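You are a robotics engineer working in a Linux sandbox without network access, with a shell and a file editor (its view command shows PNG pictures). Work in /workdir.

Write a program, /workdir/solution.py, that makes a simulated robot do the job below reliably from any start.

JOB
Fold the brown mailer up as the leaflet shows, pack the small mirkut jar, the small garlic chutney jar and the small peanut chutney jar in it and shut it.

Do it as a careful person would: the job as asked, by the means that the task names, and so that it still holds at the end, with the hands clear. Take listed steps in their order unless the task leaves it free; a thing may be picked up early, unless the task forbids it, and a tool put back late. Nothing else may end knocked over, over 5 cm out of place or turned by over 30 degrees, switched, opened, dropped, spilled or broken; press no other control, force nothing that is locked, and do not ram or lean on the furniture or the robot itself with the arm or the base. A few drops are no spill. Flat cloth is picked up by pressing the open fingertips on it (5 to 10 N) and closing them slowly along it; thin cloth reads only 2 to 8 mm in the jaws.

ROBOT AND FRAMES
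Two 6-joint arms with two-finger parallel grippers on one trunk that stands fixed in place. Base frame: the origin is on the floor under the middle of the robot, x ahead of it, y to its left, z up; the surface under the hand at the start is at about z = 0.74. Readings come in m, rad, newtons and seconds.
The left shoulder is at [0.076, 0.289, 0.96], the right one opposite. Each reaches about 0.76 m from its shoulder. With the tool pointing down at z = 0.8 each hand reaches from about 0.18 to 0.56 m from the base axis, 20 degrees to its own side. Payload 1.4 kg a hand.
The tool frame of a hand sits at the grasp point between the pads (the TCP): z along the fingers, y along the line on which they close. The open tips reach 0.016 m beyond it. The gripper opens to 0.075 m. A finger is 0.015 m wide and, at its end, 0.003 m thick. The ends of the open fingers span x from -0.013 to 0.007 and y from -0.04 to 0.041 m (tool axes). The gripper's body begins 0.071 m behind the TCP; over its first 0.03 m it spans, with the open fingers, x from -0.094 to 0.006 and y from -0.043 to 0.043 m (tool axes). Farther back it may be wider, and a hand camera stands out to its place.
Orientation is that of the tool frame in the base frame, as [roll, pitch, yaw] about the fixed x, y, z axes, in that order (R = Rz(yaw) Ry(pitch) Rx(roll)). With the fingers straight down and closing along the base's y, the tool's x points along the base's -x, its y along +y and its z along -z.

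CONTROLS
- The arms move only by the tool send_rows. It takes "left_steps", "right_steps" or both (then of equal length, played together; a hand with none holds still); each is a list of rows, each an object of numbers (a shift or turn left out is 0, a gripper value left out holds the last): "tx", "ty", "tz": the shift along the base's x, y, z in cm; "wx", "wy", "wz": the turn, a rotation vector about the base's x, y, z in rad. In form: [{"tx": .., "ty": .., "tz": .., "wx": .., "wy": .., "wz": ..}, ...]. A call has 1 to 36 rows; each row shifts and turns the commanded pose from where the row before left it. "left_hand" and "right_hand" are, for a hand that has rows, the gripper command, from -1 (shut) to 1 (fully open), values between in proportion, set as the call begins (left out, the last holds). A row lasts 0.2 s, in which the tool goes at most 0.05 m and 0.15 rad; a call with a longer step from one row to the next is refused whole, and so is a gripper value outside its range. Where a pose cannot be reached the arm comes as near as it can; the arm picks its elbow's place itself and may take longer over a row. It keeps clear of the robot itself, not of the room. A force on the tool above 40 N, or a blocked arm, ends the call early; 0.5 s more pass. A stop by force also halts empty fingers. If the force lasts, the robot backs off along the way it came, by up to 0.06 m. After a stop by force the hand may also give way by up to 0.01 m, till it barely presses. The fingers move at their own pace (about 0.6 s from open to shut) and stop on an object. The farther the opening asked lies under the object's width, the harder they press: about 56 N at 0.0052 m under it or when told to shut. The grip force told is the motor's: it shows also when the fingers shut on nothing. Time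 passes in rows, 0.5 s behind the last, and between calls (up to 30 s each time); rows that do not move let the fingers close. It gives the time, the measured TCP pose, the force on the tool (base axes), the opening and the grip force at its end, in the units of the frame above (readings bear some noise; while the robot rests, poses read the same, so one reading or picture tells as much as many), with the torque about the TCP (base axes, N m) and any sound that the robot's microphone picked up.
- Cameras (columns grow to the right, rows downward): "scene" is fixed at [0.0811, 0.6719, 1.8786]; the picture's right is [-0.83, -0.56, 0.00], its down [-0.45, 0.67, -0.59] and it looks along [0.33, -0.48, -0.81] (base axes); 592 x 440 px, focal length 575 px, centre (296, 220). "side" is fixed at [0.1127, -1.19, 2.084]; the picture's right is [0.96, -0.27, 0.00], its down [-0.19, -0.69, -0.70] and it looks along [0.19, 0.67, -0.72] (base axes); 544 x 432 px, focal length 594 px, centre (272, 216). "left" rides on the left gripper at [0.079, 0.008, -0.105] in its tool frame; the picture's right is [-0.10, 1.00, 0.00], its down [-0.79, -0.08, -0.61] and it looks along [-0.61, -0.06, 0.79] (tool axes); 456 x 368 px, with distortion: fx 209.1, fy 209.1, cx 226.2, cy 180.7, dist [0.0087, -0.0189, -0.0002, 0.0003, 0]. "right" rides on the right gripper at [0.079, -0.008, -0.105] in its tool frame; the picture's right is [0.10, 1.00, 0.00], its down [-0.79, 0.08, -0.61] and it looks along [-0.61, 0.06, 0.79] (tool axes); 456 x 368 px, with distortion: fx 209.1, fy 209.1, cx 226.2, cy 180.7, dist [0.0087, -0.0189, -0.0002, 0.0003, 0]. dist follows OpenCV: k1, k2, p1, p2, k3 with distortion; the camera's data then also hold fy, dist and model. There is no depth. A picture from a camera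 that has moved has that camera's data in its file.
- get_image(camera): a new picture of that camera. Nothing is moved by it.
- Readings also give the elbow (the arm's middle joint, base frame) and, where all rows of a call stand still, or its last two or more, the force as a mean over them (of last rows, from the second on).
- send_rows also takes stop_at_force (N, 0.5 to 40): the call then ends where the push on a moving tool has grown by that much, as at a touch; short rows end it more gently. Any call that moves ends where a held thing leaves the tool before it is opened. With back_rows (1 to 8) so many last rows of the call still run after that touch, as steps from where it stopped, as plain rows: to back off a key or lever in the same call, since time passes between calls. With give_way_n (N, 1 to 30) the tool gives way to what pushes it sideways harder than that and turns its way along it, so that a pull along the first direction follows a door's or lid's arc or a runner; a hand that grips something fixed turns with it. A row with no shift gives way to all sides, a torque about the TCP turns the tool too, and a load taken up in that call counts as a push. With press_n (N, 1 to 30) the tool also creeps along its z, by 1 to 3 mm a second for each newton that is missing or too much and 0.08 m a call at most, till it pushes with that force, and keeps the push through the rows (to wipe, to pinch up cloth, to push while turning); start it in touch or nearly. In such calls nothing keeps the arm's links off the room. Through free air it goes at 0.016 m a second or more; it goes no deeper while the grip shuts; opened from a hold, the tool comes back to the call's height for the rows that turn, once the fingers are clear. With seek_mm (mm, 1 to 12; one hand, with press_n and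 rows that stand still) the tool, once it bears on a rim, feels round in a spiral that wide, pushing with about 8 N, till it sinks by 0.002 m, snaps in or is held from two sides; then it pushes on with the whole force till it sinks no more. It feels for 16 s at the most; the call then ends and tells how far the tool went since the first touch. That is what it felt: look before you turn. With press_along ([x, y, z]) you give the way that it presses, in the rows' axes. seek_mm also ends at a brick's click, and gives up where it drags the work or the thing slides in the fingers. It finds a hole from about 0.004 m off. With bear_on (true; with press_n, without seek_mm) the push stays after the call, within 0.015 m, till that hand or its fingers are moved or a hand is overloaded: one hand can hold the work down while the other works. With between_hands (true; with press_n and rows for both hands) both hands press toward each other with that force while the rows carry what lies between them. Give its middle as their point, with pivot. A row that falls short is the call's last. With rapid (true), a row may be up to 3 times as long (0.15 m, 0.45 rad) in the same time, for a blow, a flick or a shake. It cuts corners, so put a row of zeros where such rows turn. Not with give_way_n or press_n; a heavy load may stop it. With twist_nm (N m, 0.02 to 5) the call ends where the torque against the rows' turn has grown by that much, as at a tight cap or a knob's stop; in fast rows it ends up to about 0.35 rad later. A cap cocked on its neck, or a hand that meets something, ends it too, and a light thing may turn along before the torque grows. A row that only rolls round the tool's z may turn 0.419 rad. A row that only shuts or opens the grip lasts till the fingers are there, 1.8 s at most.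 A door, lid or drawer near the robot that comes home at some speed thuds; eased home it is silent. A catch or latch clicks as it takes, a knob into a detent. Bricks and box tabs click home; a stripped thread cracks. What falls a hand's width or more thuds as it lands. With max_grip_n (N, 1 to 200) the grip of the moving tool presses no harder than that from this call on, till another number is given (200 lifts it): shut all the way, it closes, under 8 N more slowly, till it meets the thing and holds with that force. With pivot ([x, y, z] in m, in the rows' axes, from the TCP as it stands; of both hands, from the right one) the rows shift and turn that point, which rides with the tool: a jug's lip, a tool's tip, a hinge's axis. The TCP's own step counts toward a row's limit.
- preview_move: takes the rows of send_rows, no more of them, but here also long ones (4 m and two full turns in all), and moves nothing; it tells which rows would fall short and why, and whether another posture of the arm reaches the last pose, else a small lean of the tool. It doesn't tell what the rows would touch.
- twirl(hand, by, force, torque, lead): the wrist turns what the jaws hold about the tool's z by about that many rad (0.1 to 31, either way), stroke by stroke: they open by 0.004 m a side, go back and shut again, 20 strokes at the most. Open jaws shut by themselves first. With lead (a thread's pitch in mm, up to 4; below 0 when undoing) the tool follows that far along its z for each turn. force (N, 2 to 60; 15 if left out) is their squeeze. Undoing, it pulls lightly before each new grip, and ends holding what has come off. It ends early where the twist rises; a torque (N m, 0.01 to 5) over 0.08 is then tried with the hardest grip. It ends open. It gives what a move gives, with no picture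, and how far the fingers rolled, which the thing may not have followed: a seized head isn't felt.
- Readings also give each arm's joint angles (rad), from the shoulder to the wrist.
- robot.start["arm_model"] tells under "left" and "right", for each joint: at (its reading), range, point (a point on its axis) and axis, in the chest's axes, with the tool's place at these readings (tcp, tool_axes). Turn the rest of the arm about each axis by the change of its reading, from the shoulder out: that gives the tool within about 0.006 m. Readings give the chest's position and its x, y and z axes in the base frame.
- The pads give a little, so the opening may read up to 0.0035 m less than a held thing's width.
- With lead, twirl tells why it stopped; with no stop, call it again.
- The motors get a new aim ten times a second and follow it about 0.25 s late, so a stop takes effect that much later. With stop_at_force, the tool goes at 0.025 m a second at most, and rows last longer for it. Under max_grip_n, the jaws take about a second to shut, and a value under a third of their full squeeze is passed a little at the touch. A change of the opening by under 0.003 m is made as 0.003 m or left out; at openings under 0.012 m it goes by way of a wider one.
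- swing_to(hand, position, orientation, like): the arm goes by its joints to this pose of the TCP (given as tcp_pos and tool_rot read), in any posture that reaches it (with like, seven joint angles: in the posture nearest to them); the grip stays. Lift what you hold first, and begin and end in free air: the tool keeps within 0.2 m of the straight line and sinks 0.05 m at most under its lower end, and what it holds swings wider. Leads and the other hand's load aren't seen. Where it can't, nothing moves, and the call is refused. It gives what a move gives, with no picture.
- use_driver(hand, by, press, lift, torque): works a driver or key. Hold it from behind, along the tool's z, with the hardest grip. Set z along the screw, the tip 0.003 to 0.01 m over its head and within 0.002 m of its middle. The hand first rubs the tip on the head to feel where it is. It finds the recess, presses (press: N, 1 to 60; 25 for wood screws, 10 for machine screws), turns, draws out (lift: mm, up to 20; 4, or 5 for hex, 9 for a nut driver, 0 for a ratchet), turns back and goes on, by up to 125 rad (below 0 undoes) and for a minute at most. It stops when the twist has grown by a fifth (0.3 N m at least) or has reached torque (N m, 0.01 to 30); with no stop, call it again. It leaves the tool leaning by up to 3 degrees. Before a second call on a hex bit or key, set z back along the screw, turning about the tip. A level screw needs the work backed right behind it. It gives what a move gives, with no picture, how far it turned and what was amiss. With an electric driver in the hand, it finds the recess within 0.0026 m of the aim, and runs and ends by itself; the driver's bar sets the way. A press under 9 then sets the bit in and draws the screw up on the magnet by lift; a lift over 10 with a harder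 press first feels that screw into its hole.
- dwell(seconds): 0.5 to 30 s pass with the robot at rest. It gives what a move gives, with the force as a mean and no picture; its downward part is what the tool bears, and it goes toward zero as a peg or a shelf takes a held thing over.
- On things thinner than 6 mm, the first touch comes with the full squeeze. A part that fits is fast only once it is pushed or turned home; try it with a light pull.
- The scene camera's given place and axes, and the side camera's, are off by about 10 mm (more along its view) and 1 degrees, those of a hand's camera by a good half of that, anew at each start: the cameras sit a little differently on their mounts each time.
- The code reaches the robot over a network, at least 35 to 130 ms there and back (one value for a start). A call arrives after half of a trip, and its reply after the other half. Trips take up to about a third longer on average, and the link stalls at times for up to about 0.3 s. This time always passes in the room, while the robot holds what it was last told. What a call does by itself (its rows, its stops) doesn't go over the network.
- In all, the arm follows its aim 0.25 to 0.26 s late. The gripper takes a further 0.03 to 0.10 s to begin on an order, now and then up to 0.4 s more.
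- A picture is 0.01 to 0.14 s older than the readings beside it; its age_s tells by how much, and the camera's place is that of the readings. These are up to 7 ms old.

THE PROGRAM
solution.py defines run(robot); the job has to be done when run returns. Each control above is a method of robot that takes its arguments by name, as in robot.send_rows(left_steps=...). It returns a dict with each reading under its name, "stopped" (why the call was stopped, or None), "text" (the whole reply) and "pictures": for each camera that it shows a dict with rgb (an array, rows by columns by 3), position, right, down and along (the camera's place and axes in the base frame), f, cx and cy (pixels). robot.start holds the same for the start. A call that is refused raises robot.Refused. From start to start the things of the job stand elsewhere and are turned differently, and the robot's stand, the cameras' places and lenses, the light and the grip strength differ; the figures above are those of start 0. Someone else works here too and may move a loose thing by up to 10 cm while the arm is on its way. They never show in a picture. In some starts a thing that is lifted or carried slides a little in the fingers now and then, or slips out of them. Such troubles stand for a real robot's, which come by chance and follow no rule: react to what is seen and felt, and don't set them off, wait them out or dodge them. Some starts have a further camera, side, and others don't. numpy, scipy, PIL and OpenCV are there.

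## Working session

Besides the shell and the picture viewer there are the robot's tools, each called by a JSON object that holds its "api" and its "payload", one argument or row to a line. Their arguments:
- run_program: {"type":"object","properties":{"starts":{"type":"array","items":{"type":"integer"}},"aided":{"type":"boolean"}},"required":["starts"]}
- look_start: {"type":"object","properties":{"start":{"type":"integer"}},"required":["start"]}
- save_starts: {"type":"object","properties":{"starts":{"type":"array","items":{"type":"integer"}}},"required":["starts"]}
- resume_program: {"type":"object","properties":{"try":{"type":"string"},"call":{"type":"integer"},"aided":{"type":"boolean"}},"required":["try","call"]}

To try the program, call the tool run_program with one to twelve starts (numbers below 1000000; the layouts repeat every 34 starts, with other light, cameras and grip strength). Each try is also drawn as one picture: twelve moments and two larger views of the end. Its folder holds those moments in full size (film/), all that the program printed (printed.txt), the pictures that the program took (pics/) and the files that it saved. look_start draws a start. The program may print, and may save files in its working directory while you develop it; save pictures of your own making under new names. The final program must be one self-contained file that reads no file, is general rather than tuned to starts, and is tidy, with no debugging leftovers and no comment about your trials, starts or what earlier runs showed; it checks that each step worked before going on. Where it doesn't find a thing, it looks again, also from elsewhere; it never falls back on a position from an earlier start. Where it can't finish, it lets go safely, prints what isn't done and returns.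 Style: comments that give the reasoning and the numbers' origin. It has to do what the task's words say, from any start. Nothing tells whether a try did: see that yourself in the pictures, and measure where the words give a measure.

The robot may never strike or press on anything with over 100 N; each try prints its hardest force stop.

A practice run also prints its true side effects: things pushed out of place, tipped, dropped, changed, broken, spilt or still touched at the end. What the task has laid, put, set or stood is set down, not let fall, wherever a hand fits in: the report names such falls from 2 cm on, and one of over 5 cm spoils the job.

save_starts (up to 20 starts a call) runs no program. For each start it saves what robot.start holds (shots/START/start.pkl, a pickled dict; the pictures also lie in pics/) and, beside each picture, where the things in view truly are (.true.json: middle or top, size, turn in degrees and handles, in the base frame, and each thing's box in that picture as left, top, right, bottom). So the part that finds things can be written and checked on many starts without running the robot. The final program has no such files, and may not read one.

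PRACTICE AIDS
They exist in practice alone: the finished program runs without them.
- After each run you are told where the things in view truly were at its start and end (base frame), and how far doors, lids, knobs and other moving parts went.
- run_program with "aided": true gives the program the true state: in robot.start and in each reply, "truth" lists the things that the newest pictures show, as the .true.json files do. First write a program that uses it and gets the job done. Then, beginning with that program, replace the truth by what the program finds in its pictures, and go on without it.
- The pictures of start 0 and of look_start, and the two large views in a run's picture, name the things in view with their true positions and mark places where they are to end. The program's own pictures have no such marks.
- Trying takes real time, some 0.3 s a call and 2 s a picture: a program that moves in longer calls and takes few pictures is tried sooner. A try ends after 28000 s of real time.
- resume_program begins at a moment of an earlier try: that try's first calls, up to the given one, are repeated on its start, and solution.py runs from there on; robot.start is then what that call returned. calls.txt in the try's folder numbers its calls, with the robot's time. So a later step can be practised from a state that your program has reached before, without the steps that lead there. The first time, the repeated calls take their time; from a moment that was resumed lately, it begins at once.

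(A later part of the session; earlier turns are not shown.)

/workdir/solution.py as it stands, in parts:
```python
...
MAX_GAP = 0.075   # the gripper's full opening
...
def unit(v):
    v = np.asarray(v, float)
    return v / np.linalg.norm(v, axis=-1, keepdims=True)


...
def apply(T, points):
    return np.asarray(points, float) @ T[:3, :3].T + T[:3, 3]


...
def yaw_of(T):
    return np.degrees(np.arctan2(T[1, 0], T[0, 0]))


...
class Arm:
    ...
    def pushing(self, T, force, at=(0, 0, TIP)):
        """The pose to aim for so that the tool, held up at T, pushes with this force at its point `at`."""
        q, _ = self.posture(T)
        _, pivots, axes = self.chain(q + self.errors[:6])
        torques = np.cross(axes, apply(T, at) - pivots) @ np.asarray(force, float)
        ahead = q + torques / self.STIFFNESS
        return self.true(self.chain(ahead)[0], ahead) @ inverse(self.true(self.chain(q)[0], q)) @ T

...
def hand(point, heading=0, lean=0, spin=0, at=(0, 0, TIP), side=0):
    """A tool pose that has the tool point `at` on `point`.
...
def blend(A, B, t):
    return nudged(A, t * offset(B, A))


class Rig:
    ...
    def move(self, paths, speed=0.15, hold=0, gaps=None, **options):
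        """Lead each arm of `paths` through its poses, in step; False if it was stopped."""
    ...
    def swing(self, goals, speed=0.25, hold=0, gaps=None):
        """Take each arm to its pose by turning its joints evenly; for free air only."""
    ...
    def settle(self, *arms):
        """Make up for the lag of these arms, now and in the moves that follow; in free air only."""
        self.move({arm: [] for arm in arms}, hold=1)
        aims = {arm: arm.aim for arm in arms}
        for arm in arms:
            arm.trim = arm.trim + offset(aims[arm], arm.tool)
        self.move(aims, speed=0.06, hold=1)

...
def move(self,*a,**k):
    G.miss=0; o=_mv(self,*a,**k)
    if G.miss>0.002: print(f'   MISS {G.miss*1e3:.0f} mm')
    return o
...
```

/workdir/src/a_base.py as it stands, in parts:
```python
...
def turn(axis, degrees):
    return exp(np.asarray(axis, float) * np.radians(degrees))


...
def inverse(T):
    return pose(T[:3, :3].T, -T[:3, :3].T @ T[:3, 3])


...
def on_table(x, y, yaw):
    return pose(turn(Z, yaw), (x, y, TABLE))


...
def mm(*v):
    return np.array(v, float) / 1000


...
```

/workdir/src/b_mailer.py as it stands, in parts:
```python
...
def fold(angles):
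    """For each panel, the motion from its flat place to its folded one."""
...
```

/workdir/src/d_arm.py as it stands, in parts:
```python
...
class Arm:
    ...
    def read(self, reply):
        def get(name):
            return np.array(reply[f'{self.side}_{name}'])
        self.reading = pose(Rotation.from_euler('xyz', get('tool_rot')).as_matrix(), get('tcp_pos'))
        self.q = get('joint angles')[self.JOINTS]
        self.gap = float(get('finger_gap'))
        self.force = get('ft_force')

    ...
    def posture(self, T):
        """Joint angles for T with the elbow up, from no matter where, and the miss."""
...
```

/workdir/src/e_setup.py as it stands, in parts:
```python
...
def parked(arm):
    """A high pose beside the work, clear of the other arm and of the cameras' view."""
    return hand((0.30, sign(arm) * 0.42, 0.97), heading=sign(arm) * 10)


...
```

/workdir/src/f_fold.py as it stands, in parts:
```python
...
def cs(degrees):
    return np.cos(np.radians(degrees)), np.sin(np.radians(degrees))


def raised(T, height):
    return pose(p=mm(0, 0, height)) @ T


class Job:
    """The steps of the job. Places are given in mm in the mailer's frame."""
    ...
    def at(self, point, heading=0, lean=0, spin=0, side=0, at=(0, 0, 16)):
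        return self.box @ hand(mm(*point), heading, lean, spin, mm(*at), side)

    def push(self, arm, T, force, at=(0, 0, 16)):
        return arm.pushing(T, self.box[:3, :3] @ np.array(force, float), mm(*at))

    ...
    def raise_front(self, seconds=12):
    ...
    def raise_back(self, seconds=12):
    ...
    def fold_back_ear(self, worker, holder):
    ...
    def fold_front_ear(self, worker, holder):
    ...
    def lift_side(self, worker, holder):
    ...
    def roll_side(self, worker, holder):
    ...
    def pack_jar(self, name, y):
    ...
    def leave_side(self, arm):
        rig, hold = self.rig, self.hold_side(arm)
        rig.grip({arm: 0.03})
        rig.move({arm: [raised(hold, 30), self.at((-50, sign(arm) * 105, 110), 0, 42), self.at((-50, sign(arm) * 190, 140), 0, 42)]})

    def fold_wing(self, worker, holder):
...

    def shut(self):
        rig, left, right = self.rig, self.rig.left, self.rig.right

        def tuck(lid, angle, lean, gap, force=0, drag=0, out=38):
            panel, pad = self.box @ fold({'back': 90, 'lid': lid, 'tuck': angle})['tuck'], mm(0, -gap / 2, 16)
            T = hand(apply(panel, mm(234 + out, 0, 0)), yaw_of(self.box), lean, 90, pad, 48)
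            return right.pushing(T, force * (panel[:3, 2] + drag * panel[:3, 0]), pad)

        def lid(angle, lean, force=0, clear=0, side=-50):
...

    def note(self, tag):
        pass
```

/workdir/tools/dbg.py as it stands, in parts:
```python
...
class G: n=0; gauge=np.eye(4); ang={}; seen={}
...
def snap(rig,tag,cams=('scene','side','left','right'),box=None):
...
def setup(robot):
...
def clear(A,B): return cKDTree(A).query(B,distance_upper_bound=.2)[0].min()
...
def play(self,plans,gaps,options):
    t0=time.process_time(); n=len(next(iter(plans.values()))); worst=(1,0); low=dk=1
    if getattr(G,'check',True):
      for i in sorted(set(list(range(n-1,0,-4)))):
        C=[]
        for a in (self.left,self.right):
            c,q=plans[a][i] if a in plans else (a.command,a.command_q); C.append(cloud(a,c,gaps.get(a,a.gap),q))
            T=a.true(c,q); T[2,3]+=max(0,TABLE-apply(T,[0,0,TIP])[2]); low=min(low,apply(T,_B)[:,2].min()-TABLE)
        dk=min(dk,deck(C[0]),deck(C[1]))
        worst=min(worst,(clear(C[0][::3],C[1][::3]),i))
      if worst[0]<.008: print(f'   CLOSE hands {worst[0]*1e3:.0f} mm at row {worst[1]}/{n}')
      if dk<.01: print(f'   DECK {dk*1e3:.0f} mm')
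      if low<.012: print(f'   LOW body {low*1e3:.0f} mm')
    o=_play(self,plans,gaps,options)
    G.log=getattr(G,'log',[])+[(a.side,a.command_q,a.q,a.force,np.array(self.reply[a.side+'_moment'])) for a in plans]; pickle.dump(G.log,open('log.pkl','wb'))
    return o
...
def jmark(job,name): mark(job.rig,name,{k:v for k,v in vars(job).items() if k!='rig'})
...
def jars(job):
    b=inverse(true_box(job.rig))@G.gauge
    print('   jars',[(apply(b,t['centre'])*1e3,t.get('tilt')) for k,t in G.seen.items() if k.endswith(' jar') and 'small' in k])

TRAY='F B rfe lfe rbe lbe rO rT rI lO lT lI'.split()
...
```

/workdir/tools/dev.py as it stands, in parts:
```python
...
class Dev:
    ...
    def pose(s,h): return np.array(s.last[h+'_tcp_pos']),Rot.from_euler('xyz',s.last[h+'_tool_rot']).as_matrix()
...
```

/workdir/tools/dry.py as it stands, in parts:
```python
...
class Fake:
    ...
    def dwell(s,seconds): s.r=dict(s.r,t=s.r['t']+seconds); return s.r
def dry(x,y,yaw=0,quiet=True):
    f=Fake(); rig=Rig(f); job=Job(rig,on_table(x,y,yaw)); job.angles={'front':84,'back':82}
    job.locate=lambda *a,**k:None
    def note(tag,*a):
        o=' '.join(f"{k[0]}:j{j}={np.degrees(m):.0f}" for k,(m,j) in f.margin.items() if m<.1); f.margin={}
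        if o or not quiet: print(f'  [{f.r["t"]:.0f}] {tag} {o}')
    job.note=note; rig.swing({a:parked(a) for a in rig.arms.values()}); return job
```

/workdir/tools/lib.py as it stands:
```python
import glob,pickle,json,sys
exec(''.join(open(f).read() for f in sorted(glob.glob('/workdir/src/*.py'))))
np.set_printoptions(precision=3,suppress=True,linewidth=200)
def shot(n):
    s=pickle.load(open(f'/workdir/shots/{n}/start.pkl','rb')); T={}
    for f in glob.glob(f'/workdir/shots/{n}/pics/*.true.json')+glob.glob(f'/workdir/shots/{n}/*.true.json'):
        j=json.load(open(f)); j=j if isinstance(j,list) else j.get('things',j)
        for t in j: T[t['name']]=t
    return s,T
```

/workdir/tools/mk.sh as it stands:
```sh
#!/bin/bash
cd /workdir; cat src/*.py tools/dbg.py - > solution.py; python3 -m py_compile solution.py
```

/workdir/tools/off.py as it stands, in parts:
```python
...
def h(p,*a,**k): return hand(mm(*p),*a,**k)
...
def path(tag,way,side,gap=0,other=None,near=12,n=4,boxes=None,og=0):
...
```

{"api": "resume_program", "payload": {
  "try": "057_start0",
  "call": 190,
  "aided": true
}}

```text
start 0: the program ran to its end; ended at 492 s after 37 calls; force stops 0; side effects: gift garlic was dropped, not set down; small garlic chutney jar was let fall 6 cm into its place; picture: runs/059_start0/film.png
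truly, at the start (base frame, m): brown mailer middle [0.384, 0.118, 0.741], turned -84.0 degrees; small mirkut jar middle [0.551, -0.104, 0.766], turned -152.0 degrees; brown mailer inside top [0.388, 0.118, 0.743], turned -84.0 degrees; small garlic chutney jar middle [0.563, -0.185, 0.766], turned -152.0 degrees; small peanut chutney jar middle [0.575, -0.266, 0.766], turned -152.0 degrees; brown mailer front wall middle [0.295, 0.108, 0.741], turned to 0.0 degrees (shut 90.0, open 0.0); brown mailer right front ear middle [0.309, -0.011, 0.741], turned to -0.0 degrees (shut 90.0, open 0.0); brown mailer right outer wall middle [0.398, -0.014, 0.741], turned to -0.0 degrees (shut 90.0, open 0.0); brown mailer left front ear middle [0.283, 0.228, 0.741], turned to -0.0 degrees (shut 90.0, open 0.0); brown mailer right wall top middle [0.402, -0.05, 0.741], turned to 0.0 degrees (shut 90.0, open 0.0); brown mailer back wall middle [0.474, 0.127, 0.741], turned to -0.0 degrees (shut 90.0, open 0.0); brown mailer left outer wall middle [0.37, 0.249, 0.741], turned to -0.0 degrees (shut 90.0, open 0.0); brown mailer right back ear middle [0.485, 0.008, 0.741], turned to 0.0 degrees (shut 90.0, open 0.0); rice tin middle [0.365, -0.585, 0.762], turned -90.0 degrees; brown mailer right inner wall middle [0.406, -0.086, 0.741], turned to 0.0 degrees (shut 90.0, open 0.0); brown mailer left wall top middle [0.366, 0.286, 0.741], turned to 0.0 degrees (shut 90.0, open 0.0)
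truly, at the end (base frame, m): brown mailer middle [0.314, 0.096, 0.741], turned -69.0 degrees; small mirkut jar middle [0.324, 0.157, 0.765], turned -70.0 degrees; brown mailer inside top [0.318, 0.097, 0.743], turned -69.0 degrees; small garlic chutney jar middle [0.518, -0.184, 0.771], turned -115.0 degrees; small peanut chutney jar middle [0.355, 0.062, 0.765], turned -44.0 degrees; brown mailer lid middle [0.351, 0.11, 0.861], turned to 16.0 degrees (shut 90.0, open 0.0); brown mailer right lid wing middle [0.36, 0.021, 0.854], turned to 90.8 degrees (shut 90.0, open 0.0); brown mailer right wall top middle [0.348, 0.007, 0.809], turned to 80.2 degrees (shut 90.0, open 0.0); brown mailer tuck flap middle [0.31, 0.094, 0.926], turned to 48.5 degrees (shut 90.0, open 0.0); brown mailer left lid wing middle [0.299, 0.178, 0.854], turned to 101.6 degrees (shut 90.0, open 0.0); brown mailer right front ear middle [0.319, -0.004, 0.774], turned to 89.5 degrees (shut 90.0, open 0.0); brown mailer right inner wall middle [0.347, 0.011, 0.777], turned to 99.1 degrees (shut 90.0, open 0.0); brown mailer right outer wall middle [0.35, 0.004, 0.775], turned to 89.7 degrees (shut 90.0, open 0.0); brown mailer front wall middle [0.261, 0.076, 0.775], turned to 89.5 degrees (shut 90.0, open 0.0); brown mailer back wall middle [0.366, 0.116, 0.775], turned to 91.1 degrees (shut 90.0, open 0.0); brown mailer left wall top middle [0.28, 0.185, 0.808], turned to 92.0 degrees (shut 90.0, open 0.0)
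truly, parts that move: brown mailer front wall turns from 90 (shut) to 0 (open) degrees: 0 at the start, 0 to 89.5 on the way, 89.5 at the end; brown mailer right front ear turns from 90 (shut) to 0 (open) degrees: -0 at the start, -0 to 89.5 on the way, 89.5 at the end; brown mailer right outer wall turns from 90 (shut) to 0 (open) degrees: -0 at the start, -0 to 89.7 on the way, 89.7 at the end; brown mailer left front ear turns from 90 (shut) to 0 (open) degrees: -0 at the start, -0 to 89.5 on the way, 89.5 at the end; brown mailer right wall top turns from 90 (shut) to 0 (open) degrees: 0 at the start, 0 to 81.3 on the way, 80.2 at the end; brown mailer back wall turns from 90 (shut) to 0 (open) degrees: -0 at the start, -0 to 91.1 on the way, 91.1 at the end; brown mailer left outer wall turns from 90 (shut) to 0 (open) degrees: -0 at the start, -0 to 89.6 on the way, 89.6 at the end; brown mailer right back ear turns from 90 (shut) to 0 (open) degrees: 0 at the start, 0 to 89.5 on the way, 89.5 at the end
opened: (402,123,0) y1 t0 F=89 L=3 rW=91 lW=102 T=84
    r tip[ 15.9  -0.7 156.7] lag[-12.  -13.4 -62.1][-8.7  7.8  0.4] F[-2.  -3.   7.9] g50.1
[469] over: (406,123,0) y1 t0 F=89 rW=91 lW=102 T=59
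    r tip[-27.9 -31.9  89.2] lag[ 0.4 -0.4  6.2][ 0.3 -0.5 -0.2] F[-4.6 -4.6 -1.2] g49.8
[471] closed: (406,123,0) y1 t0 F=89 rW=91 lW=102 T=59
    r tip[ -6.6 -27.3 104.4] lag[ 0.2 -2.7  0.5][-0.2 -0.5  0.4] F[-1.5 -0.8  0.4] g10.5
[473] lid 8: (403,123,0) y8 t0 F=89 L=6 rW=91 lW=102 T=45
    l tip[ 50.7   9.1 153.7] lag[-21.1  -4.8  -6.7][-0.2  4.9  0.3] F[9.8 4.  2.9] g0.0
    r tip[ -0.9 -26.5 107.8] lag[ 2.6 -1.3  6.1][ 0.2 -1.4 -0.3] F[-3.3 -3.9  0.4] g10.5
[475] lid 22: (386,121,0) y13 t0 F=89 L=8 rW=91 lW=102 T=45
    l tip[ 27.   9. 145.] lag[-17.6  -3.1  -4.7][-0.1  3.7  0.7] F[3.5 1.  0.9] g0.0
    r tip[ -5.8 -27.2 102.8] lag[0.6 0.4 7.6][ 0.3 -1.5  0.2] F[ 1.2  0.7 -1.4] g10.5
[476] lid 36: (366,117,0) y16 t0 F=89 L=10 rW=91 lW=102 T=47
    l tip[  6.4   6.4 135.4] lag[-15.3   0.9  -7.2][0.1 3.  0.3] F[2.2 0.8 2.4] g0.0
    r tip[-12.6 -24.4 100.5] lag[ 0.2 -0.2  3.1][-0.  -0.8  0.4] F[-0.3 -0.5  1.7] g10.2
[477] lid 50: (366,117,0) y16 t0 F=89 L=19 rW=91 lW=102 T=52
    l tip[ -3.5   1.3 136.5] lag[-20.1   6.9 -23.6][2.1 4.9 0.7] F[2.7 0.8 8.9] g0.0
    r tip[-17.9 -22.5  87.1] lag[1.5 1.7 7.7][ 0.9 -1.6 -0.1] F[-0.6 -1.8  0.9] g10.5
[478] lid 63: (366,117,1) y16 t0 F=89 L=26 rW=91 lW=102 T=59
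    l tip[ -9.8  -1.3 134.8] lag[-23.   10.4 -37.4][3.8 5.4 0.9] F[-0.1 -0.4 14.3] g0.0
    r tip[-22.1 -20.8  72.7] lag[ 3.6  3.9 11.4][ 1.5 -1.8 -0.1] F[-0.1 -1.9  0.3] g10.5
[480] in: (348,115,0) y20 t0 F=90 L=30 rW=91 lW=102 T=46
    l tip[-18.5   7.6 100.8] lag[-22.1   4.4 -17. ][1.5 5.2 0.2] F[-0.7  0.8  3.7] g0.0
    r tip[-63.  -11.9  72.5] lag[-3.4  1.8  4.8][ 0.3 -0.3  0.5] F[-0.5  0.4 -5.9] g10.5
[483] left: (334,110,0) y25 t0 F=90 L=24 rW=91 lW=102 T=46
    l tip[-26.3  10.5  90.3] lag[-15.    1.8  -9.2][0.7 3.1 0.4] F[2.1 0.6 2.2] g0.0
[485] pressed 6: (328,104,0) y26 t0 F=90 L=32 rW=91 lW=102 T=47
    l tip[-22.8  12.9  67.7] lag[-18.3   1.7  -9.2][0.7 3.5 0. ] F[0.1 2.3 2.7] g0.0
[487] pressed 12: (326,103,0) y26 t0 F~90 L=33 rW=91 lW=102 T=46
    l tip[-25.   14.8  63.3] lag[-30.    9.6 -18.1][ 1.7  6.1 -0.1] F[2.8 0.9 7.2] g0.0
[488] pressed 18: (326,103,0) y26 t0 F~90 L=33 rW=91 lW=102 T=46
    l tip[-25.5  15.8  62. ] lag[-43.7  18.3 -28.8][ 3.7  9.1 -0.2] F[ 3.5  1.2 12.5] g0.0
[492] released: (314,96,0) y21 t0 F=90 L=16 rW=91 lW=102 T=48
```

```bash
cd /workdir; head -12 runs/059_start0/printed.txt | cut -c1-200; python3 tools/sheet.py 059 scene,side,right all 6 320
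```

```text
[461] tuck gripped: (402,123,1) y1 t1 F~89 rW=91 lW=102 T=-2
    r tip[ 57.9   2.1 211.3] lag[-1.5 -2.1  5.6][ 0.4 -0.4 -0. ] F[-3.5 -1.8  0.4] g2.1
[465] twisted: (402,123,0) y1 t0 F=89 L=2 rW=91 lW=102 T=83
    r tip[ 20.9  -1.3 182.3] lag[ -7.4  -7.1 -43.4][-6.1  5.8  0.3] F[-1.4 -1.   6.4] g2.1
[467] opened: (402,123,0) y1 t0 F=89 L=3 rW=91 lW=102 T=84
    r tip[ 15.9  -0.7 156.7] lag[-12.  -13.4 -62.1][-8.7  7.8  0.4] F[-2.  -3.   7.9] g50.1
[469] over: (406,123,0) y1 t0 F=89 rW=91 lW=102 T=59
    r tip[-27.9 -31.9  89.2] lag[ 0.4 -0.4  6.2][ 0.3 -0.5 -0.2] F[-4.6 -4.6 -1.2] g49.8
[471] closed: (406,123,0) y1 t0 F=89 rW=91 lW=102 T=59
    r tip[ -6.6 -27.3 104.4] lag[ 0.2 -2.7  0.5][-0.2 -0.5  0.4] F[-1.5 -0.8  0.4] g10.5
[473] lid 8: (403,123,0) y8 t0 F=89 L=6 rW=91 lW=102 T=45
    l tip[ 50.7   9.1 153.7] lag[-21.1  -4.8  -6.7][-0.2  4.9  0.3] F[9.8 4.  2.9] g0.0
```

View /workdir/v/s.png

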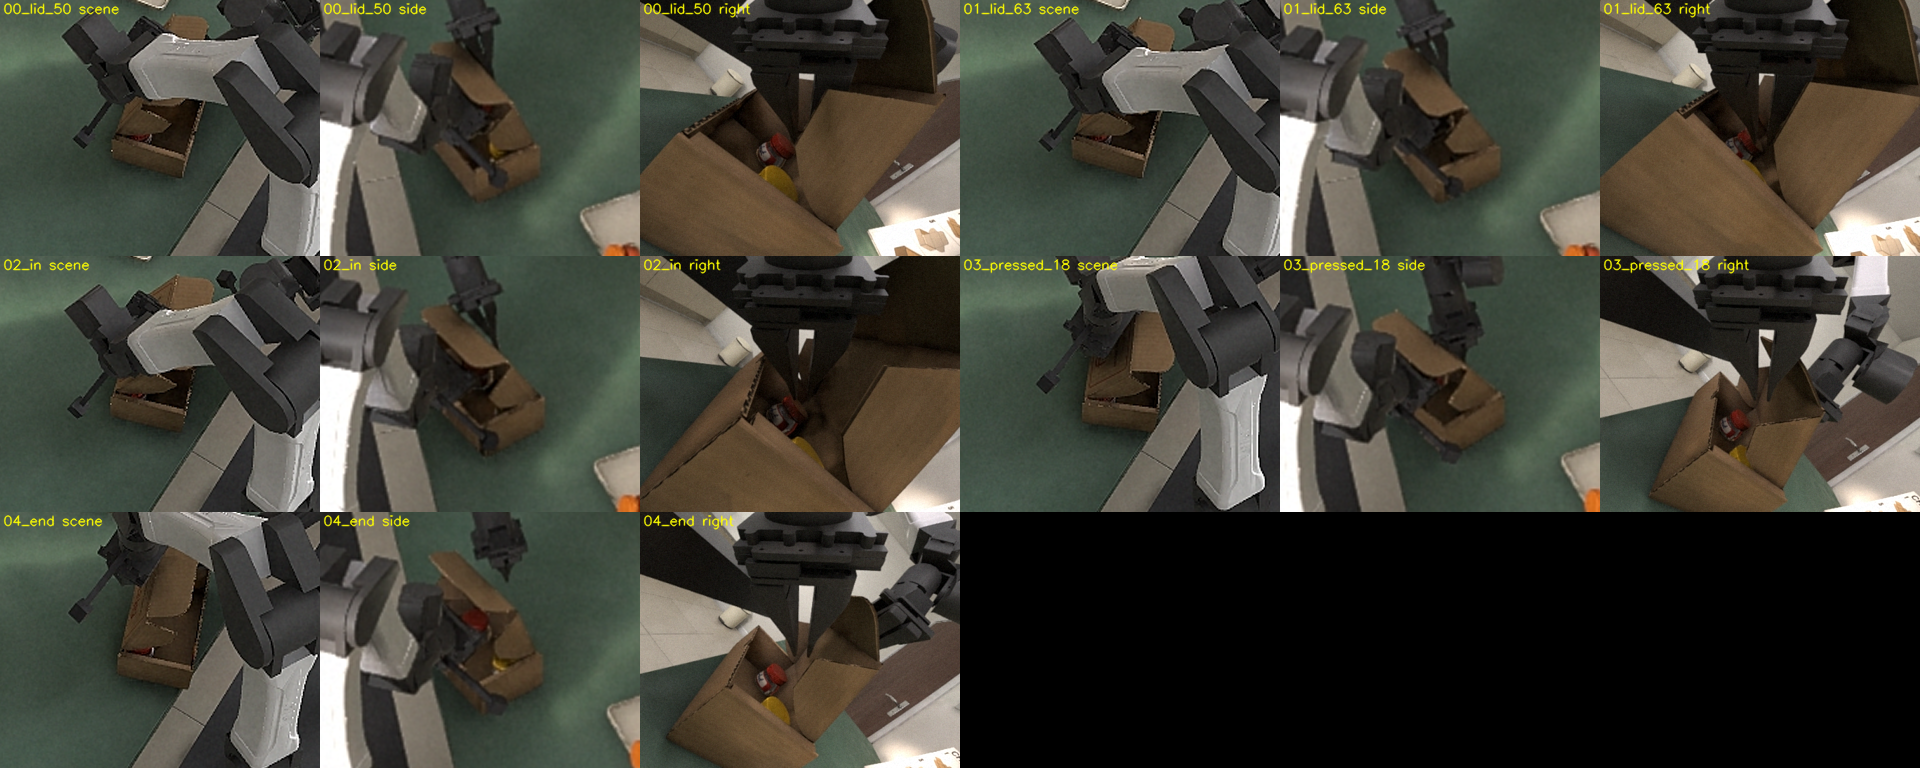

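```bash
cd /workdir; python3 - <<'E'
exec(open('/workdir/tools/off.py').read())
BX=[on_table(*b) for b in((.40,.12,0),(.43,.12,0),(.41,.17,0))]
def A(T=0,L=0,W=0): return dict(F=90,B=90,rfe=90,lfe=90,rbe=90,lbe=90,rO=90,lO=90,rT=90,lT=90,rI=90,lI=90,L=L,T=T,rW=W,lW=W)
def grip(T,tilt,y=-60,out=30):
    g=pose(turn(Z,-tilt)@np.column_stack([-X,Z,Y]),(0,0,0)); g[:3,3]=mm(234+out,y,1.5)-g[:3,:3]@mm(0,0,16)
    return fold({'back':90,'tuck':T})['tuck']@g
hold=h((-22,95,52),0,50)
for tilt in (0,-15,15):
    print(np.linalg.det(grip(0,tilt)[:3,:3]), grip(0,tilt)[:3,2])
    path(f'twist {tilt}',[(grip(T,tilt),A(T)) for T in (0,35,70,105,140)],'r',.003,hold,boxes=BX)
    print([np.degrees(R.posture(BX[0]@grip(T,tilt))[0]).round() for T in (0,70,140)])
E
```

```text
1.0 [0. 1. 0.]
twist 0: MISS67 j4=1@3.5 | MISS55 j4=1@3.5 | MISS57 j4=1@3.75 | low 56
     fing-T:1@0.0(0.0-4)  body-rW:1@3.5(3.0-4)  fing-rW:1@3.75(3.25-4)  fing-L:4@4(3.5-4)
[array([ 24.,  37., 111., -58.,  24.,  -0.]), array([ 29.,  38., 128., -76.,  29., -70.]), array([  26.,   59.,  109.,  -87.,   18., -117.])]
0.9999999999999999 [-0.   1.  -0.3]
twist -15: MISS83 j4=1@2.75 | MISS72 j4=1@2.75 | MISS69 j4=1@3.0 | low 35
     fing-T:1@0.25(0.0-4)  body-rW:1@4(3.75-4)  fing-rO:5@4(3.75-4)  fing-rT:5@4(3.75-4)  fing-L:9@4(4-4)  fing-rI:11@4(4-4)  fing-rW:7@4(4-4)
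[array([ 26.,  30., 100.,  -9.,  30., -28.]), array([ 35.,  29., 136., -68.,  49., -75.]), array([  30.,   55.,  117.,  -87.,   35., -117.])]
0.9999999999999999 [0.  1.  0.3]
twist 15: MISS64 j4=1@0.0 | MISS56 j4=1@0.0 | MISS62 j4=1@0.0 | low 75
     body-rW:1@2.5(0.0-4)  fing-T:1@0.25(0.0-4)  fing-rW:1@3.0(1.75-4)  fing-L:2@4(2.75-4)
[array([ 24.,  47., 110., -87.,  27.,  19.]), array([ 25.,  47., 117., -87.,  12., -58.]), array([ 21.,  62.,  71.,  61.,   9., 117.])]
```

```bash
cd /workdir; cat > /tmp/t1.py <<'E'
exec(open('/workdir/tools/off.py').read())
BX=[on_table(*b) for b in((.40,.12,0),(.44,.12,0),(.41,.17,0),(.41,.08,0))]
def A(T=0,L=0,W=0): return dict(F=90,B=90,rfe=90,lfe=90,rbe=90,lbe=90,rO=90,lO=90,rT=90,lT=90,rI=90,lI=90,L=L,T=T,rW=W,lW=W)
def grip(T,tilt,y=-55,out=30,back=0):
    g=pose(turn(Z,tilt)@np.column_stack([-X,Z,Y]),(0,0,0)); g[:3,3]=mm(234+out,y,1.5)-g[:3,:3]@mm(0,0,16+back)
    return fold({'back':90,'tuck':T})['tuck']@g
def peg(z,gap,side=-30,y=45,x=None): return h((61-gap/2 if x is None else x,y,z),0,0,-90,side=side)
E
cat /tmp/t1.py - > /tmp/t2.py <<'E'
for tilt in (30,40,50):
    path(f'twist {tilt}',[(grip(0,tilt,back=45),A(0))]+[(grip(T,tilt),A(T)) for T in (0,30,60,90,100)],'r',.003,peg(215,40),boxes=BX,og=.04)
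    print([np.degrees(R.posture(BX[0]@grip(T,tilt))[0]).round() for T in (0,45,90,100,110)])
for side in(-20,-30,-40):
  path(f'peg {side}',[(peg(235,40,side),A(90)),(peg(182,40,side),A(90)),(peg(160,40,side),A(115)),(peg(140,40,side),A(135))],'l',.04,grip(90,40),boxes=BX)
E
python3 /tmp/t2.py
```

```text
twist 30: MISS22 j4=1@4.0 hands78 | MISS13 j4=1@4.5 hands78 | MISS9 j4=1@4.75 hands78 | MISS27 j4=1@4.0 hands78 | low 106
     fing-T:1@1.25(0.25-5)
[array([ 30.,  33.,  82.,  24.,  41., -41.]), array([ 39.,  17., 124., -27.,  63., -60.]), array([ 44.,  39., 139., -87.,  74., -90.]), array([ 44.,  41., 137., -87.,  73., -98.]), array([  42.,   43.,  134.,  -87.,   71., -107.])]
twist 40: MISS26 j4=1@4.0 hands59 | MISS17 j4=1@4.5 hands59 | MISS11 j4=1@4.75 hands59 | MISS32 j4=1@4.0 hands59 | low 105
     fing-T:1@1.25(0.25-5)
[array([ 33.,  37.,  69.,  42.,  50., -45.]), array([ 43.,  15., 120., -18.,  76., -60.]), array([ 50.,  40., 138., -87.,  90., -90.]), array([ 50.,  41., 136., -87.,  90., -97.]), array([  49.,   44.,  133.,  -87.,   88., -104.])]
twist 50: MISS26 j4=1@4.25 hands38 | MISS18 j3=1@0.0 hands38 | MISS11 j3=1@0.0 hands38 | MISS34 j4=1@4.0 hands38 | low 105
     fing-T:1@1.25(0.0-5)
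[array([ 35.,  44.,  52.,  58.,  58., -47.]), array([ 48.,  16., 114.,  -8.,  88., -58.]), array([ 55.,  41., 135., -86., 105., -90.]), array([ 55.,  44., 132., -87., 105., -96.]), array([  54.,   46.,  129.,  -87.,  105., -102.])]
peg -20: j4=9@0.0 hands60 | j4=1@0.0 hands60 | j4=6@0.0 hands60 | j4=7@0.0 hands60 | low 212
     fing-L:5@1.0(1.0-3)  fing-T:1@1.0(1.0-3)
peg -30: j4=12@0.0 hands75 | j4=6@0.0 hands75 | j4=7@0.0 hands75 | j4=13@0.0 hands75 | low 188
     fing-L:5@1.0(1.0-3)  fing-T:1@1.0(1.0-3)
peg -40: j4=15@0.0 hands85 | j4=9@0.0 hands85 | j4=7@0.0 hands85 | j4=18@0.0 hands85 | low 163
     fing-T:1@1.0(0.75-3)  fing-L:5@1.0(1.0-3)  fing-lW:6@3(2.5-3)
```

```bash
cd /workdir; python3 - <<'E'
s=open('src/f_fold.py').read()
old=s[s.index("    def shut(self):"):s.index("    def note(self, tag):")]
new='''    def fold_tuck(self):
        rig, left, right = self.rig, self.rig.left, self.rig.right

        def gripped(angle, back=0):
            R = turn(Z, 35) @ np.column_stack([-X, Z, Y])
            return self.box @ fold({'back': 90, 'tuck': angle})['tuck'] @ pose(R, mm(265, -50, 1.5) - R @ mm(0, 0, 16 + back))

        def peg(angle, gap, force=0, clear=0, out=36):
            panel, pad = self.box @ fold({'back': 90, 'tuck': angle})['tuck'], mm(0, gap / 2, 16)
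            T = hand(apply(panel, mm(234 + out, 42, -clear)), yaw_of(self.box), 0, -90, pad, -32)
            return left.pushing(T, force * unit(panel[:3, 2] - Z), pad)
        aside = self.at((30, 150, 210), 0, 0, -90, -40)
        rig.swing({right: gripped(0, 60), left: aside}, gaps={right: 0.04, left: 0.05})
        rig.settle(right, left)
        rig.move({right: gripped(0)}, speed=0.08)
        rig.grip({right: 0}, max_grip_n=45, hold=6)
        self.note('tuck gripped', right)
        rig.move({right: [self.push(right, gripped(a), (0, 0, -3)) for a in (5, 30, 60, 86)]}, speed=0.08)
        self.note('twisted', right)
        rig.move({left: peg(90, 50, 0, 30)}, speed=0.12)
        rig.move({left: peg(90, 50, 5)}, speed=0.05)
        self.note('taken', left, right)
        rig.grip({right: 0.025}, hold=1)
        rig.move({right: [gripped(86, 20), gripped(80, 80)]}, speed=0.1)
        self.note('handed over', left)
        rig.move({left: [peg(100, 50, 8), peg(120, 50, 9), peg(135, 50, 8)]}, speed=0.06, hold=1)
        self.note('pushed', left)
        rig.move({left: self.at((53, 42, 143), 0, 0, -90, -32)}, gaps={left: 0}, max_grip_n=20, speed=0.03, hold=5)
        self.note('squeezed', left)
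        rig.dwell(12)
        self.note('held', left)
        rig.move({left: [peg(130, 60), peg(105, 60), peg(90, 60, 0, 20), aside]}, gaps={left: 0.06}, speed=0.08)
        self.note('tuck')

    def shut(self):
        rig, left, right = self.rig, self.rig.left, self.rig.right

        def front(x, z):
            return self.at((x, -10, z), 0, 48, at=(7, 0, 16))

        def tuck(lid, angle, force=0):
            panel = self.box @ fold({'back': 90, 'lid': lid, 'tuck': angle})['tuck']
            return right.pushing(hand(apply(panel, mm(274, -10, 0)), yaw_of(self.box), 48), force * panel[:3, 2])

        def lid(angle, force=0, clear=0):
            panel = self.box @ fold({'back': 90, 'lid': angle})['lid']
            T = hand(apply(panel, mm(210, 10, -3 - clear)), yaw_of(self.box), 0, -90, side=min(-20, -50 + angle / 3))
            return left.pushing(T, force * panel[:3, 2])
        rig.swing({right: front(-85, 110), left: self.at((-20, 200, 150), -30, 50)}, gaps={right: 0.06, left: 0})
        rig.move({right: front(-75, 55), left: [self.at((70, 170, 170), -25, 40, -10), self.at((85, 120, 170), -25, 35, -30),
                                                lid(0, 0, 25)]})
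        rig.settle(right, left)
        rig.move({right: front(-59, 55), left: lid(0)}, speed=0.06)
        rig.move({left: [lid(a, 3) for a in (10, 25, 42)]}, speed=0.08)
        self.note('lowered', left, right)
        rig.move({right: [front(-70, 60), front(-70, 112), tuck(42, 100), tuck(42, 114, 3)]}, speed=0.08, hold=1)
        self.note('nudged', left, right)
        for a, t in ((50, 115), (57, 114), (65, 111)):
            rig.move({right: tuck(a, t, 3), left: lid(a, 3)}, speed=0.05, hold=1)
            self.note(f'lid {a}', left, right)
        rig.move({right: [front(-70, 82), front(-90, 110)], left: lid(72, 3)}, speed=0.06)
        self.note('in', left)
        for force in (5, 12, 18):
            rig.move({left: lid(90, force)}, speed=0.05, hold=2)
            self.note(f'pressed {force}', left)
        rig.move({left: [lid(90), lid(90, 0, 70)]}, speed=0.08, hold=5)
        self.note('released')

    def drag(self, goal):
        rig, arm = self.rig, self.rig.left
        middle = blend(self.box, goal, 0.5)
        heading = np.degrees(np.arctan2(*(middle[:3, 3] - arm.pivots[0])[1::-1])) - yaw_of(middle)
        local = hand(mm(0, 0, 3), heading, 12)
        rig.swing({arm: raised(self.box @ local, 50)}, gaps={arm: MAX_GAP})
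        rig.move({arm: raised(self.box @ local, 10)}, speed=0.1)
        rig.move({arm: arm.pushing(self.box @ local, -8 * Z)}, speed=0.04)
        rig.move({arm: [arm.pushing(blend(self.box, goal, t) @ local, -8 * Z) for t in (0.25, 0.5, 0.75, 1)]}, speed=0.08, hold=3)
        self.note('dragged', arm)
        rig.move({arm: raised(goal @ local, 50)}, speed=0.1)

'''
s=s.replace(old,new); open('src/f_fold.py','w').write(s)
E
python3 - <<'E'
exec(open('/workdir/tools/dry.py').read())
for b in ((.40,.12),(.43,.12),(.41,.17)):
    print(b); job=dry(*b,quiet=True); job.fold_tuck(); print(' shut'); job.rig.swing({job.rig.right:job.at((-50,-190,140),0,42),job.rig.left:job.at((-20,200,150),-30,50)}); job.shut()
job=dry(.384,.118,6); job.drag(on_table(.415,.125,0))
T=hand(mm(0,0,0),0,0,-90,mm(0,25,16)); print(T[:3,3]*1e3)
E
sed -n '/^def run/,$p' runs/054_start0/solution.py; sed -n '/^def run/,$p' runs/047_start0/solution.py
```

```text
(0.4, 0.12)
  [19] handed over r:j4=3
 shut
   DECK 5 mm
   CLOSE hands 0 mm at row 10/11
   CLOSE hands 1 mm at row 3/4
   CLOSE hands 1 mm at row 3/4
   CLOSE hands 1 mm at row 3/4
   CLOSE hands 1 mm at row 2/7
   CLOSE hands 2 mm at row 5/6
   CLOSE hands 1 mm at row 5/6
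   CLOSE hands 2 mm at row 4/5
   CLOSE hands 1 mm at row 2/15
(0.43, 0.12)
  [10] tuck gripped l:j4=4
  [39] tuck l:j4=4
 shut
   CLOSE hands 1 mm at row 10/11
   CLOSE hands 1 mm at row 3/4
   CLOSE hands 1 mm at row 3/4
   CLOSE hands 1 mm at row 3/4
   CLOSE hands 1 mm at row 2/7
   CLOSE hands 2 mm at row 5/6
   CLOSE hands 0 mm at row 1/6
   CLOSE hands 1 mm at row 4/5
   CLOSE hands 1 mm at row 2/15
(0.41, 0.17)
  [10] tuck gripped l:j4=1
  [16] taken l:j4=5
   MISS 5 mm
  [39] tuck l:j4=1
 shut
  [52] lowered l:j4=5
   CLOSE hands 0 mm at row 10/11
   CLOSE hands 1 mm at row 3/4
   CLOSE hands 1 mm at row 3/4
   CLOSE hands 1 mm at row 3/4
   CLOSE hands 1 mm at row 2/7
   CLOSE hands 1 mm at row 5/6
   CLOSE hands 1 mm at row 4/5
   CLOSE hands 0 mm at row 4/5
   CLOSE hands 1 mm at row 2/15
[-25.  -0.  16.]
def run(robot):
    job=jrestore(robot,'052','box'); rig=job.rig; L,R=rig.left,rig.right
    rig.move({R:job.at((-30,-150,170),30,20)})
    rig.swing({L:parked(L)})
    for name,y in (('mirkut',51),('garlic chutney',0),('peanut chutney',-51)):
        job.locate(); job.pack_jar(name,y); jars(job)
    snap(rig,'packed'); jmark(job,'packed')
    job.locate(); job.fold_wing(R,L); job.leave_side(L)
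    job.locate(); job.fold_wing(L,R); snap(rig,'wings'); jmark(job,'wings')
def run(robot):
    rig,box=setup(robot); job=Job(rig,box); L,R=rig.left,rig.right
    job.raise_front(15); jmark(job,'front')
    job.locate(); job.raise_back(15); snap(rig,'back'); job.note('snap'); jmark(job,'back')
    for W,K in ((rig.right,rig.left),(rig.left,rig.right)):
        job.locate(); job.fold_back_ear(W,K); job.locate(); job.fold_front_ear(W,K)
    jmark(job,'ears')
    job.locate(); job.lift_side(R,L); jmark(job,'lifted')
    job.roll_side(R,L); jmark(job,'rolled')
    rig.move({R:job.at((30,-95,22),0,42,0)},speed=.05,hold=2); rig.grip({R:0}); job.note('squeezed',R)
    rig.grip({R:.05}); job.note('open'); snap(rig,'open',('scene','side','right'))
```

```bash
cd /workdir; cat /tmp/t1.py - > /tmp/t2.py <<'E'
BOXES[:]=[on_table(*b) for b in((.40,.12,0),(.43,.12,0),(.41,.17,0))]
def tuck(l,t,lean,y=0,side=0): return hand(apply(fold({'back':90,'lid':l,'tuck':t})['tuck'],mm(274,y,0)),0,lean,0,side=side)
def lid(l,y,side,r=210,lean=0): return hand(apply(fold({'back':90,'lid':l})['lid'],mm(r,y,-3)),0,lean,-90,side=side)
for lean in (48,58):
  for y,side in((25,-50),(30,-58)):
    for l,t in((42,114),(65,111)):
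        chk(f'{lean} {y} {side} L{l}',0,.075,fl=(-3*cs(l)[0],0,-3*cs(l)[1]),fr=(3,0,0),l=lid(l,y,side),r=tuck(l,t,lean))
for lean in (25,35,42):
    chk(f'front {lean}',0,.075,l=lid(42,25,-50),r=h((-70,0,55),0,lean))
E
python3 /tmp/t2.py
```

```text
48 25 -50 L42: l:j5=39 r:j5=44 d0/1 | l:j5=39 r:j5=45 d0/1 | l:j6=27 r:j3=38 d0/1 |  low [132, 116]
48 25 -50 L65: l:j5=40 r:j5=43 d0/1 | l:j6=40 r:j5=45 d0/1 | l:j6=27 r:j5=43 d0/1 |  low [106, 77]
48 30 -58 L42: l:j5=31 r:j5=44 d0/4 | l:j5=31 r:j5=45 d0/4 | l:j6=20 r:j3=38 d0/4 |  low [112, 116]
48 30 -58 L65: l:j5=32 r:j5=43 d0/2 | l:j5=32 r:j5=45 d0/2 | l:j6=18 r:j5=43 d0/2 |  low [85, 77]
58 25 -50 L42: l:j5=39 r:j5=35 d1/7 | l:j5=39 r:j5=37 d0/7 | l:j6=27 r:j5=34 d0/7 |  low [132, 90]
58 25 -50 L65: l:j5=40 r:j5=34 d1/1 | l:j6=40 r:j5=36 d0/1 | l:j6=27 r:j5=33 d0/1 |  low [106, 51]
58 30 -58 L42: l:j5=31 r:j5=35 d1/10 | l:j5=31 r:j5=37 d1/10 | l:j6=20 r:j5=34 d1/10 |  low [112, 90]
58 30 -58 L65: l:j5=32 r:j5=34 d0/11 | l:j5=32 r:j5=36 d0/11 | l:j6=18 r:j5=33 d0/11 |  low [85, 51]
front 25: l:j5=39 r:j4=42 d1/1 | l:j6=38 r:j4=40 d2/2 | l:j6=26 r:j3=21 d1/1 |  low [132, 115]
front 35: l:j5=39 r:j4=52 DECK19 d22/22 | l:j6=38 r:j4=52 d19/19 | l:j6=26 r:j3=36 d22/22 |  low [132, 90]
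front 42: l:j5=39 r:j5=50 DECK13 d32/32 | l:j6=38 r:j5=51 d32/32 | l:j6=26 r:j3=43 d32/32 |  low [132, 72]
```

```bash
cd /workdir; cat /tmp/t1.py - > /tmp/t2.py <<'E'
BOXES[:]=[on_table(*b) for b in((.40,.12,0),(.43,.12,0),(.41,.17,0))]
def tuck(l,t,hd,lean,spin): return hand(apply(fold({'back':90,'lid':l,'tuck':t})['tuck'],mm(274,0,0)),hd,lean,spin)
def lid(l,y,side,r=210,lean=0): return hand(apply(fold({'back':90,'lid':l})['lid'],mm(r,y,-3)),0,lean,-90,side=side)
for hd,lean,spin in ((30,62,0),(45,62,0),(35,70,0),(35,62,45),(45,62,45)):
    for l,t in((42,120),(65,112)):
        chk(f'{hd} {lean} {spin} L{l}',0,0,fl=(-3*cs(l)[0],0,-3*cs(l)[1]),fr=(3,0,0),l=lid(l,10,-50),r=tuck(l,t,hd,lean,spin))
    chk(f'   front',0,0,l=lid(42,10,-50),r=h((-70,0,55),hd,lean-12,spin))
E
python3 /tmp/t2.py
```

```text
30 62 0 L42: l:j5=40 r:j3=58 d10/31 | l:j5=39 r:j5=61 d10/31 | l:j6=31 r:j5=57 d10/31 |  low [132, 79]
30 62 0 L65: l:j5=40 r:j4=54 d11/28 | l:j5=40 r:j4=55 d11/28 | l:j6=31 r:j5=55 d11/28 |  low [106, 41]
   front: l:j5=39 r:j3=62 d58/58 | l:j5=39 r:j5=65 d58/58 | l:j6=30 r:j5=61 d58/58 |  low [132, 51]
45 62 0 L42: l:j5=40 r:j3=53 d10/30 | l:j5=39 r:j4=57 d10/30 | l:j6=31 r:j4=62 d11/30 |  low [132, 79]
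45 62 0 L65: l:j5=40 r:j4=47 d12/26 | l:j5=40 r:j4=48 d13/26 | l:j6=31 r:j4=54 d12/26 |  low [106, 41]
   front: l:j5=39 r:j3=57 d52/52 | l:j5=39 r:j3=61 d52/52 | l:j6=30 r:j3=72 d52/52 |  low [132, 51]
35 70 0 L42: l:j5=40 r:j4=42 d12/34 | l:j5=39 r:j4=43 d12/34 | l:j6=31 r:j4=49 d12/34 |  low [132, 59]
35 70 0 L65: l:j5=40 r:j4=34 d15/33 | l:j5=40 r:j4=35 d15/33 | l:j6=31 r:j4=42 d15/33 |  low [106, 21]
   front: l:j5=39 r:j3=53 d71/71 | l:j5=39 r:j3=56 d71/71 | l:j6=30 r:j5=62 d71/71 |  low [132, 31]
35 62 45 L42: l:j5=40 r:j3=58 d10/34 | l:j5=39 r:j4=60 d9/34 | l:j6=31 r:j5=59 d10/34 |  low [132, 91]
35 62 45 L65: l:j5=40 r:j4=52 d11/34 | l:j5=40 r:j4=52 d10/34 | l:j6=31 r:j5=57 d11/34 |  low [106, 54]
   front: l:j5=39 r:j3=62 d62/62 | l:j5=39 r:j3=66 d62/62 | l:j6=30 r:j5=63 d62/62 |  low [132, 63]
45 62 45 L42: l:j5=40 r:j3=54 d10/35 | l:j5=39 r:j4=55 d10/35 | l:j6=31 r:j4=61 d11/35 |  low [132, 91]
45 62 45 L65: l:j5=40 r:j4=46 d12/34 | l:j5=40 r:j4=47 d11/34 | l:j6=31 r:j4=54 d12/34 |  low [106, 54]
   front: l:j5=39 r:j3=58 d68/68 | l:j5=39 r:j3=61 d68/68 | l:j6=30 r:j5=71 d68/68 |  low [132, 63]
```

```bash
cd /workdir; python3 - <<'E'
s=open('src/f_fold.py').read()
s=s.replace("['tuck'], mm(0, gap / 2, 16)","['tuck'], mm(0, -gap / 2, 16)")
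s=s.replace("return self.at((x, -10, z), 0, 48, at=(7, 0, 16))","return self.at((x, 0, z), 35, 52, 45)")
s=s.replace("hand(apply(panel, mm(274, -10, 0)), yaw_of(self.box), 48)","hand(apply(panel, mm(274, -3, -3)), yaw_of(self.box) + 35, 62, 45)")
s=s.replace("mm(210, 10, -3 - clear)), yaw_of(self.box), 0, -90, side=min(-20, -50 + angle / 3))","mm(206, 12, -3 - clear)), yaw_of(self.box), 0, -90, side=min(-20, max(-50, 1.5 * angle - 155)))")
s=s.replace("gaps={right: 0.06, left: 0})","gaps={right: 0, left: 0})").replace("front(-59, 55)","front(-62, 55)")
s=s.replace("[front(-70, 60), front(-70, 112), tuck(42, 100), tuck(42, 114, 3)]","[front(-74, 60), front(-74, 112), tuck(42, 100), tuck(42, 117, 3)]").replace("((50, 115), (57, 114), (65, 111))","((50, 118), (57, 117), (65, 112))").replace("[front(-70, 82), front(-90, 110)]","[front(-74, 82), front(-90, 110)]")
s=s.replace("aside = self.at((30, 150, 210), 0, 0, -90, -40)","aside = self.at((20, 130, 205), 0, 8, -90, -40)")
open('src/f_fold.py','w').write(s)
E
python3 - <<'E'
exec(open('/workdir/tools/dry.py').read())
for b in ((.40,.12),(.43,.12),(.41,.17)):
    print(b); job=dry(*b,quiet=True); L,R=job.rig.left,job.rig.right; job.rig.swing({L:job.at((-20,150,150),0,30)}); job.fold_tuck(); print(' wings'); job.fold_wing(R,L); job.leave_side(L); job.fold_wing(L,R); job.leave_side(R); print(' shut'); job.shut()
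E
cat > cache/full.py <<'E'
def run(robot):
    rig,box=setup(robot); job=Job(rig,box); L,R=rig.left,rig.right
    job.drag(on_table(.42,.125,0)); job.locate()
    job.raise_front(); jmark(job,'front')
    job.locate(); job.raise_back(); jmark(job,'back')
    for W,K in ((R,L),(L,R)):
        job.locate(); job.fold_back_ear(W,K); job.locate(); job.fold_front_ear(W,K)
    jmark(job,'ears')
    for W,K in ((R,L),(L,R)):
        job.locate(); job.lift_side(W,K); job.roll_side(W,K); jmark(job,W.side)
    G.hide=TRAY[1:]; print('clicks',rig.clicks)
    if rig.clicks<4: return
    rig.move({R:job.at((-30,-150,170),30,20)})
    rig.swing({L:parked(L)})
    for name,y in (('mirkut',51),('garlic chutney',0),('peanut chutney',-51)):
        job.locate(); job.pack_jar(name,y); jars(job)
    snap(rig,'packed'); jmark(job,'packed')
    job.locate(); job.fold_tuck(); snap(rig,'tuck'); jmark(job,'tuck')
    job.locate(); job.fold_wing(R,L); job.leave_side(L)
    job.locate(); job.fold_wing(L,R); job.leave_side(R); snap(rig,'wings'); jmark(job,'wings')
    job.locate(); job.shut(); snap(rig,'end')
E
tools/mk.sh < cache/full.py
```

```text
(0.4, 0.12)
  [20] handed over r:j4=3
 wings
 shut
   CLOSE hands 2 mm at row 4/5
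(0.43, 0.12)
 wings
 shut
   CLOSE hands 8 mm at row 5/6
   CLOSE hands 3 mm at row 4/5
(0.41, 0.17)
 wings
 shut
   CLOSE hands 3 mm at row 4/5
```

```bash
cd /workdir; sed -i 's/mm(206, 12, -3 - clear)/mm(204, 18, -3 - clear)/; s/mm(274, -3, -3)/mm(274, -6, -3)/' src/f_fold.py; python3 - <<'E'
exec(open('/workdir/tools/dry.py').read())
for b in ((.40,.12),(.43,.12),(.41,.17)):
    print(b); job=dry(*b,quiet=True); L,R=job.rig.left,job.rig.right; job.rig.swing({R:job.at((-50,-190,140),0,42),L:job.at((-20,200,150),-30,50)}); job.shut()
E
tools/mk.sh < cache/full.py
```

```text
(0.4, 0.12)
   CLOSE hands 4 mm at row 4/5
(0.43, 0.12)
   CLOSE hands 2 mm at row 4/5
(0.41, 0.17)
   CLOSE hands 5 mm at row 4/5
```

```bash
cd /workdir; python3 - <<'E'
s=open('tools/dbg.py').read()
s=s.replace("worst=min(worst,(clear(C[0][::3],C[1][::3]),i))","d,j=cKDTree(C[0][::3]).query(C[1][::3],distance_upper_bound=.2); k=d.argmin()\n        if d[k]<worst[0]: worst=(d[k],i,*[apply(inverse((plans[a][i] if a in plans else (a.command,))[0]),P)*1e3 for a,P in((self.left,C[0][::3][j[k]]),(self.right,C[1][::3][k]))])")
s=s.replace("at row {worst[1]}/{n}')","at row {worst[1]}/{n} l{worst[2].round()} r{worst[3].round()}')")
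open('tools/dbg.py','w').write(s)
exec(open('/workdir/tools/dry.py').read())
for b in ((.43,.12),):
    print(b); job=dry(*b,quiet=False); L,R=job.rig.left,job.rig.right; job.rig.swing({R:job.at((-50,-190,140),0,42),L:job.at((-20,200,150),-30,50)}); job.shut()
E
```

```text
(0.43, 0.12)
  [15] lowered 
  [17] nudged 
  [18] lid 50 
  [19] lid 57 
  [20] lid 65 
  [22] in 
  [24] pressed 5 
  [26] pressed 12 
   CLOSE hands 2 mm at row 4/5 l[-56. -44. -70.] r[-18.  -9.   2.]
  [27] pressed 18 
  [30] released 
```

```bash
cd /workdir; sed -i 's/\[front(-74, 82), front(-90, 110)\], left: lid(72, 3)/[front(-74, 82), self.at((-90, -90, 110), 25, 45, 20)], left: lid(72, 3)/' src/f_fold.py; python3 - <<'E'
exec(open('/workdir/tools/dry.py').read())
for b in ((.40,.12),(.43,.12),(.41,.17)):
    print(b); job=dry(*b); L,R=job.rig.left,job.rig.right; job.rig.swing({R:job.at((-50,-190,140),0,42),L:job.at((-20,200,150),-30,50)}); job.shut()
E
tools/mk.sh < cache/full.py
```

```text
(0.4, 0.12)
(0.43, 0.12)
(0.41, 0.17)
```

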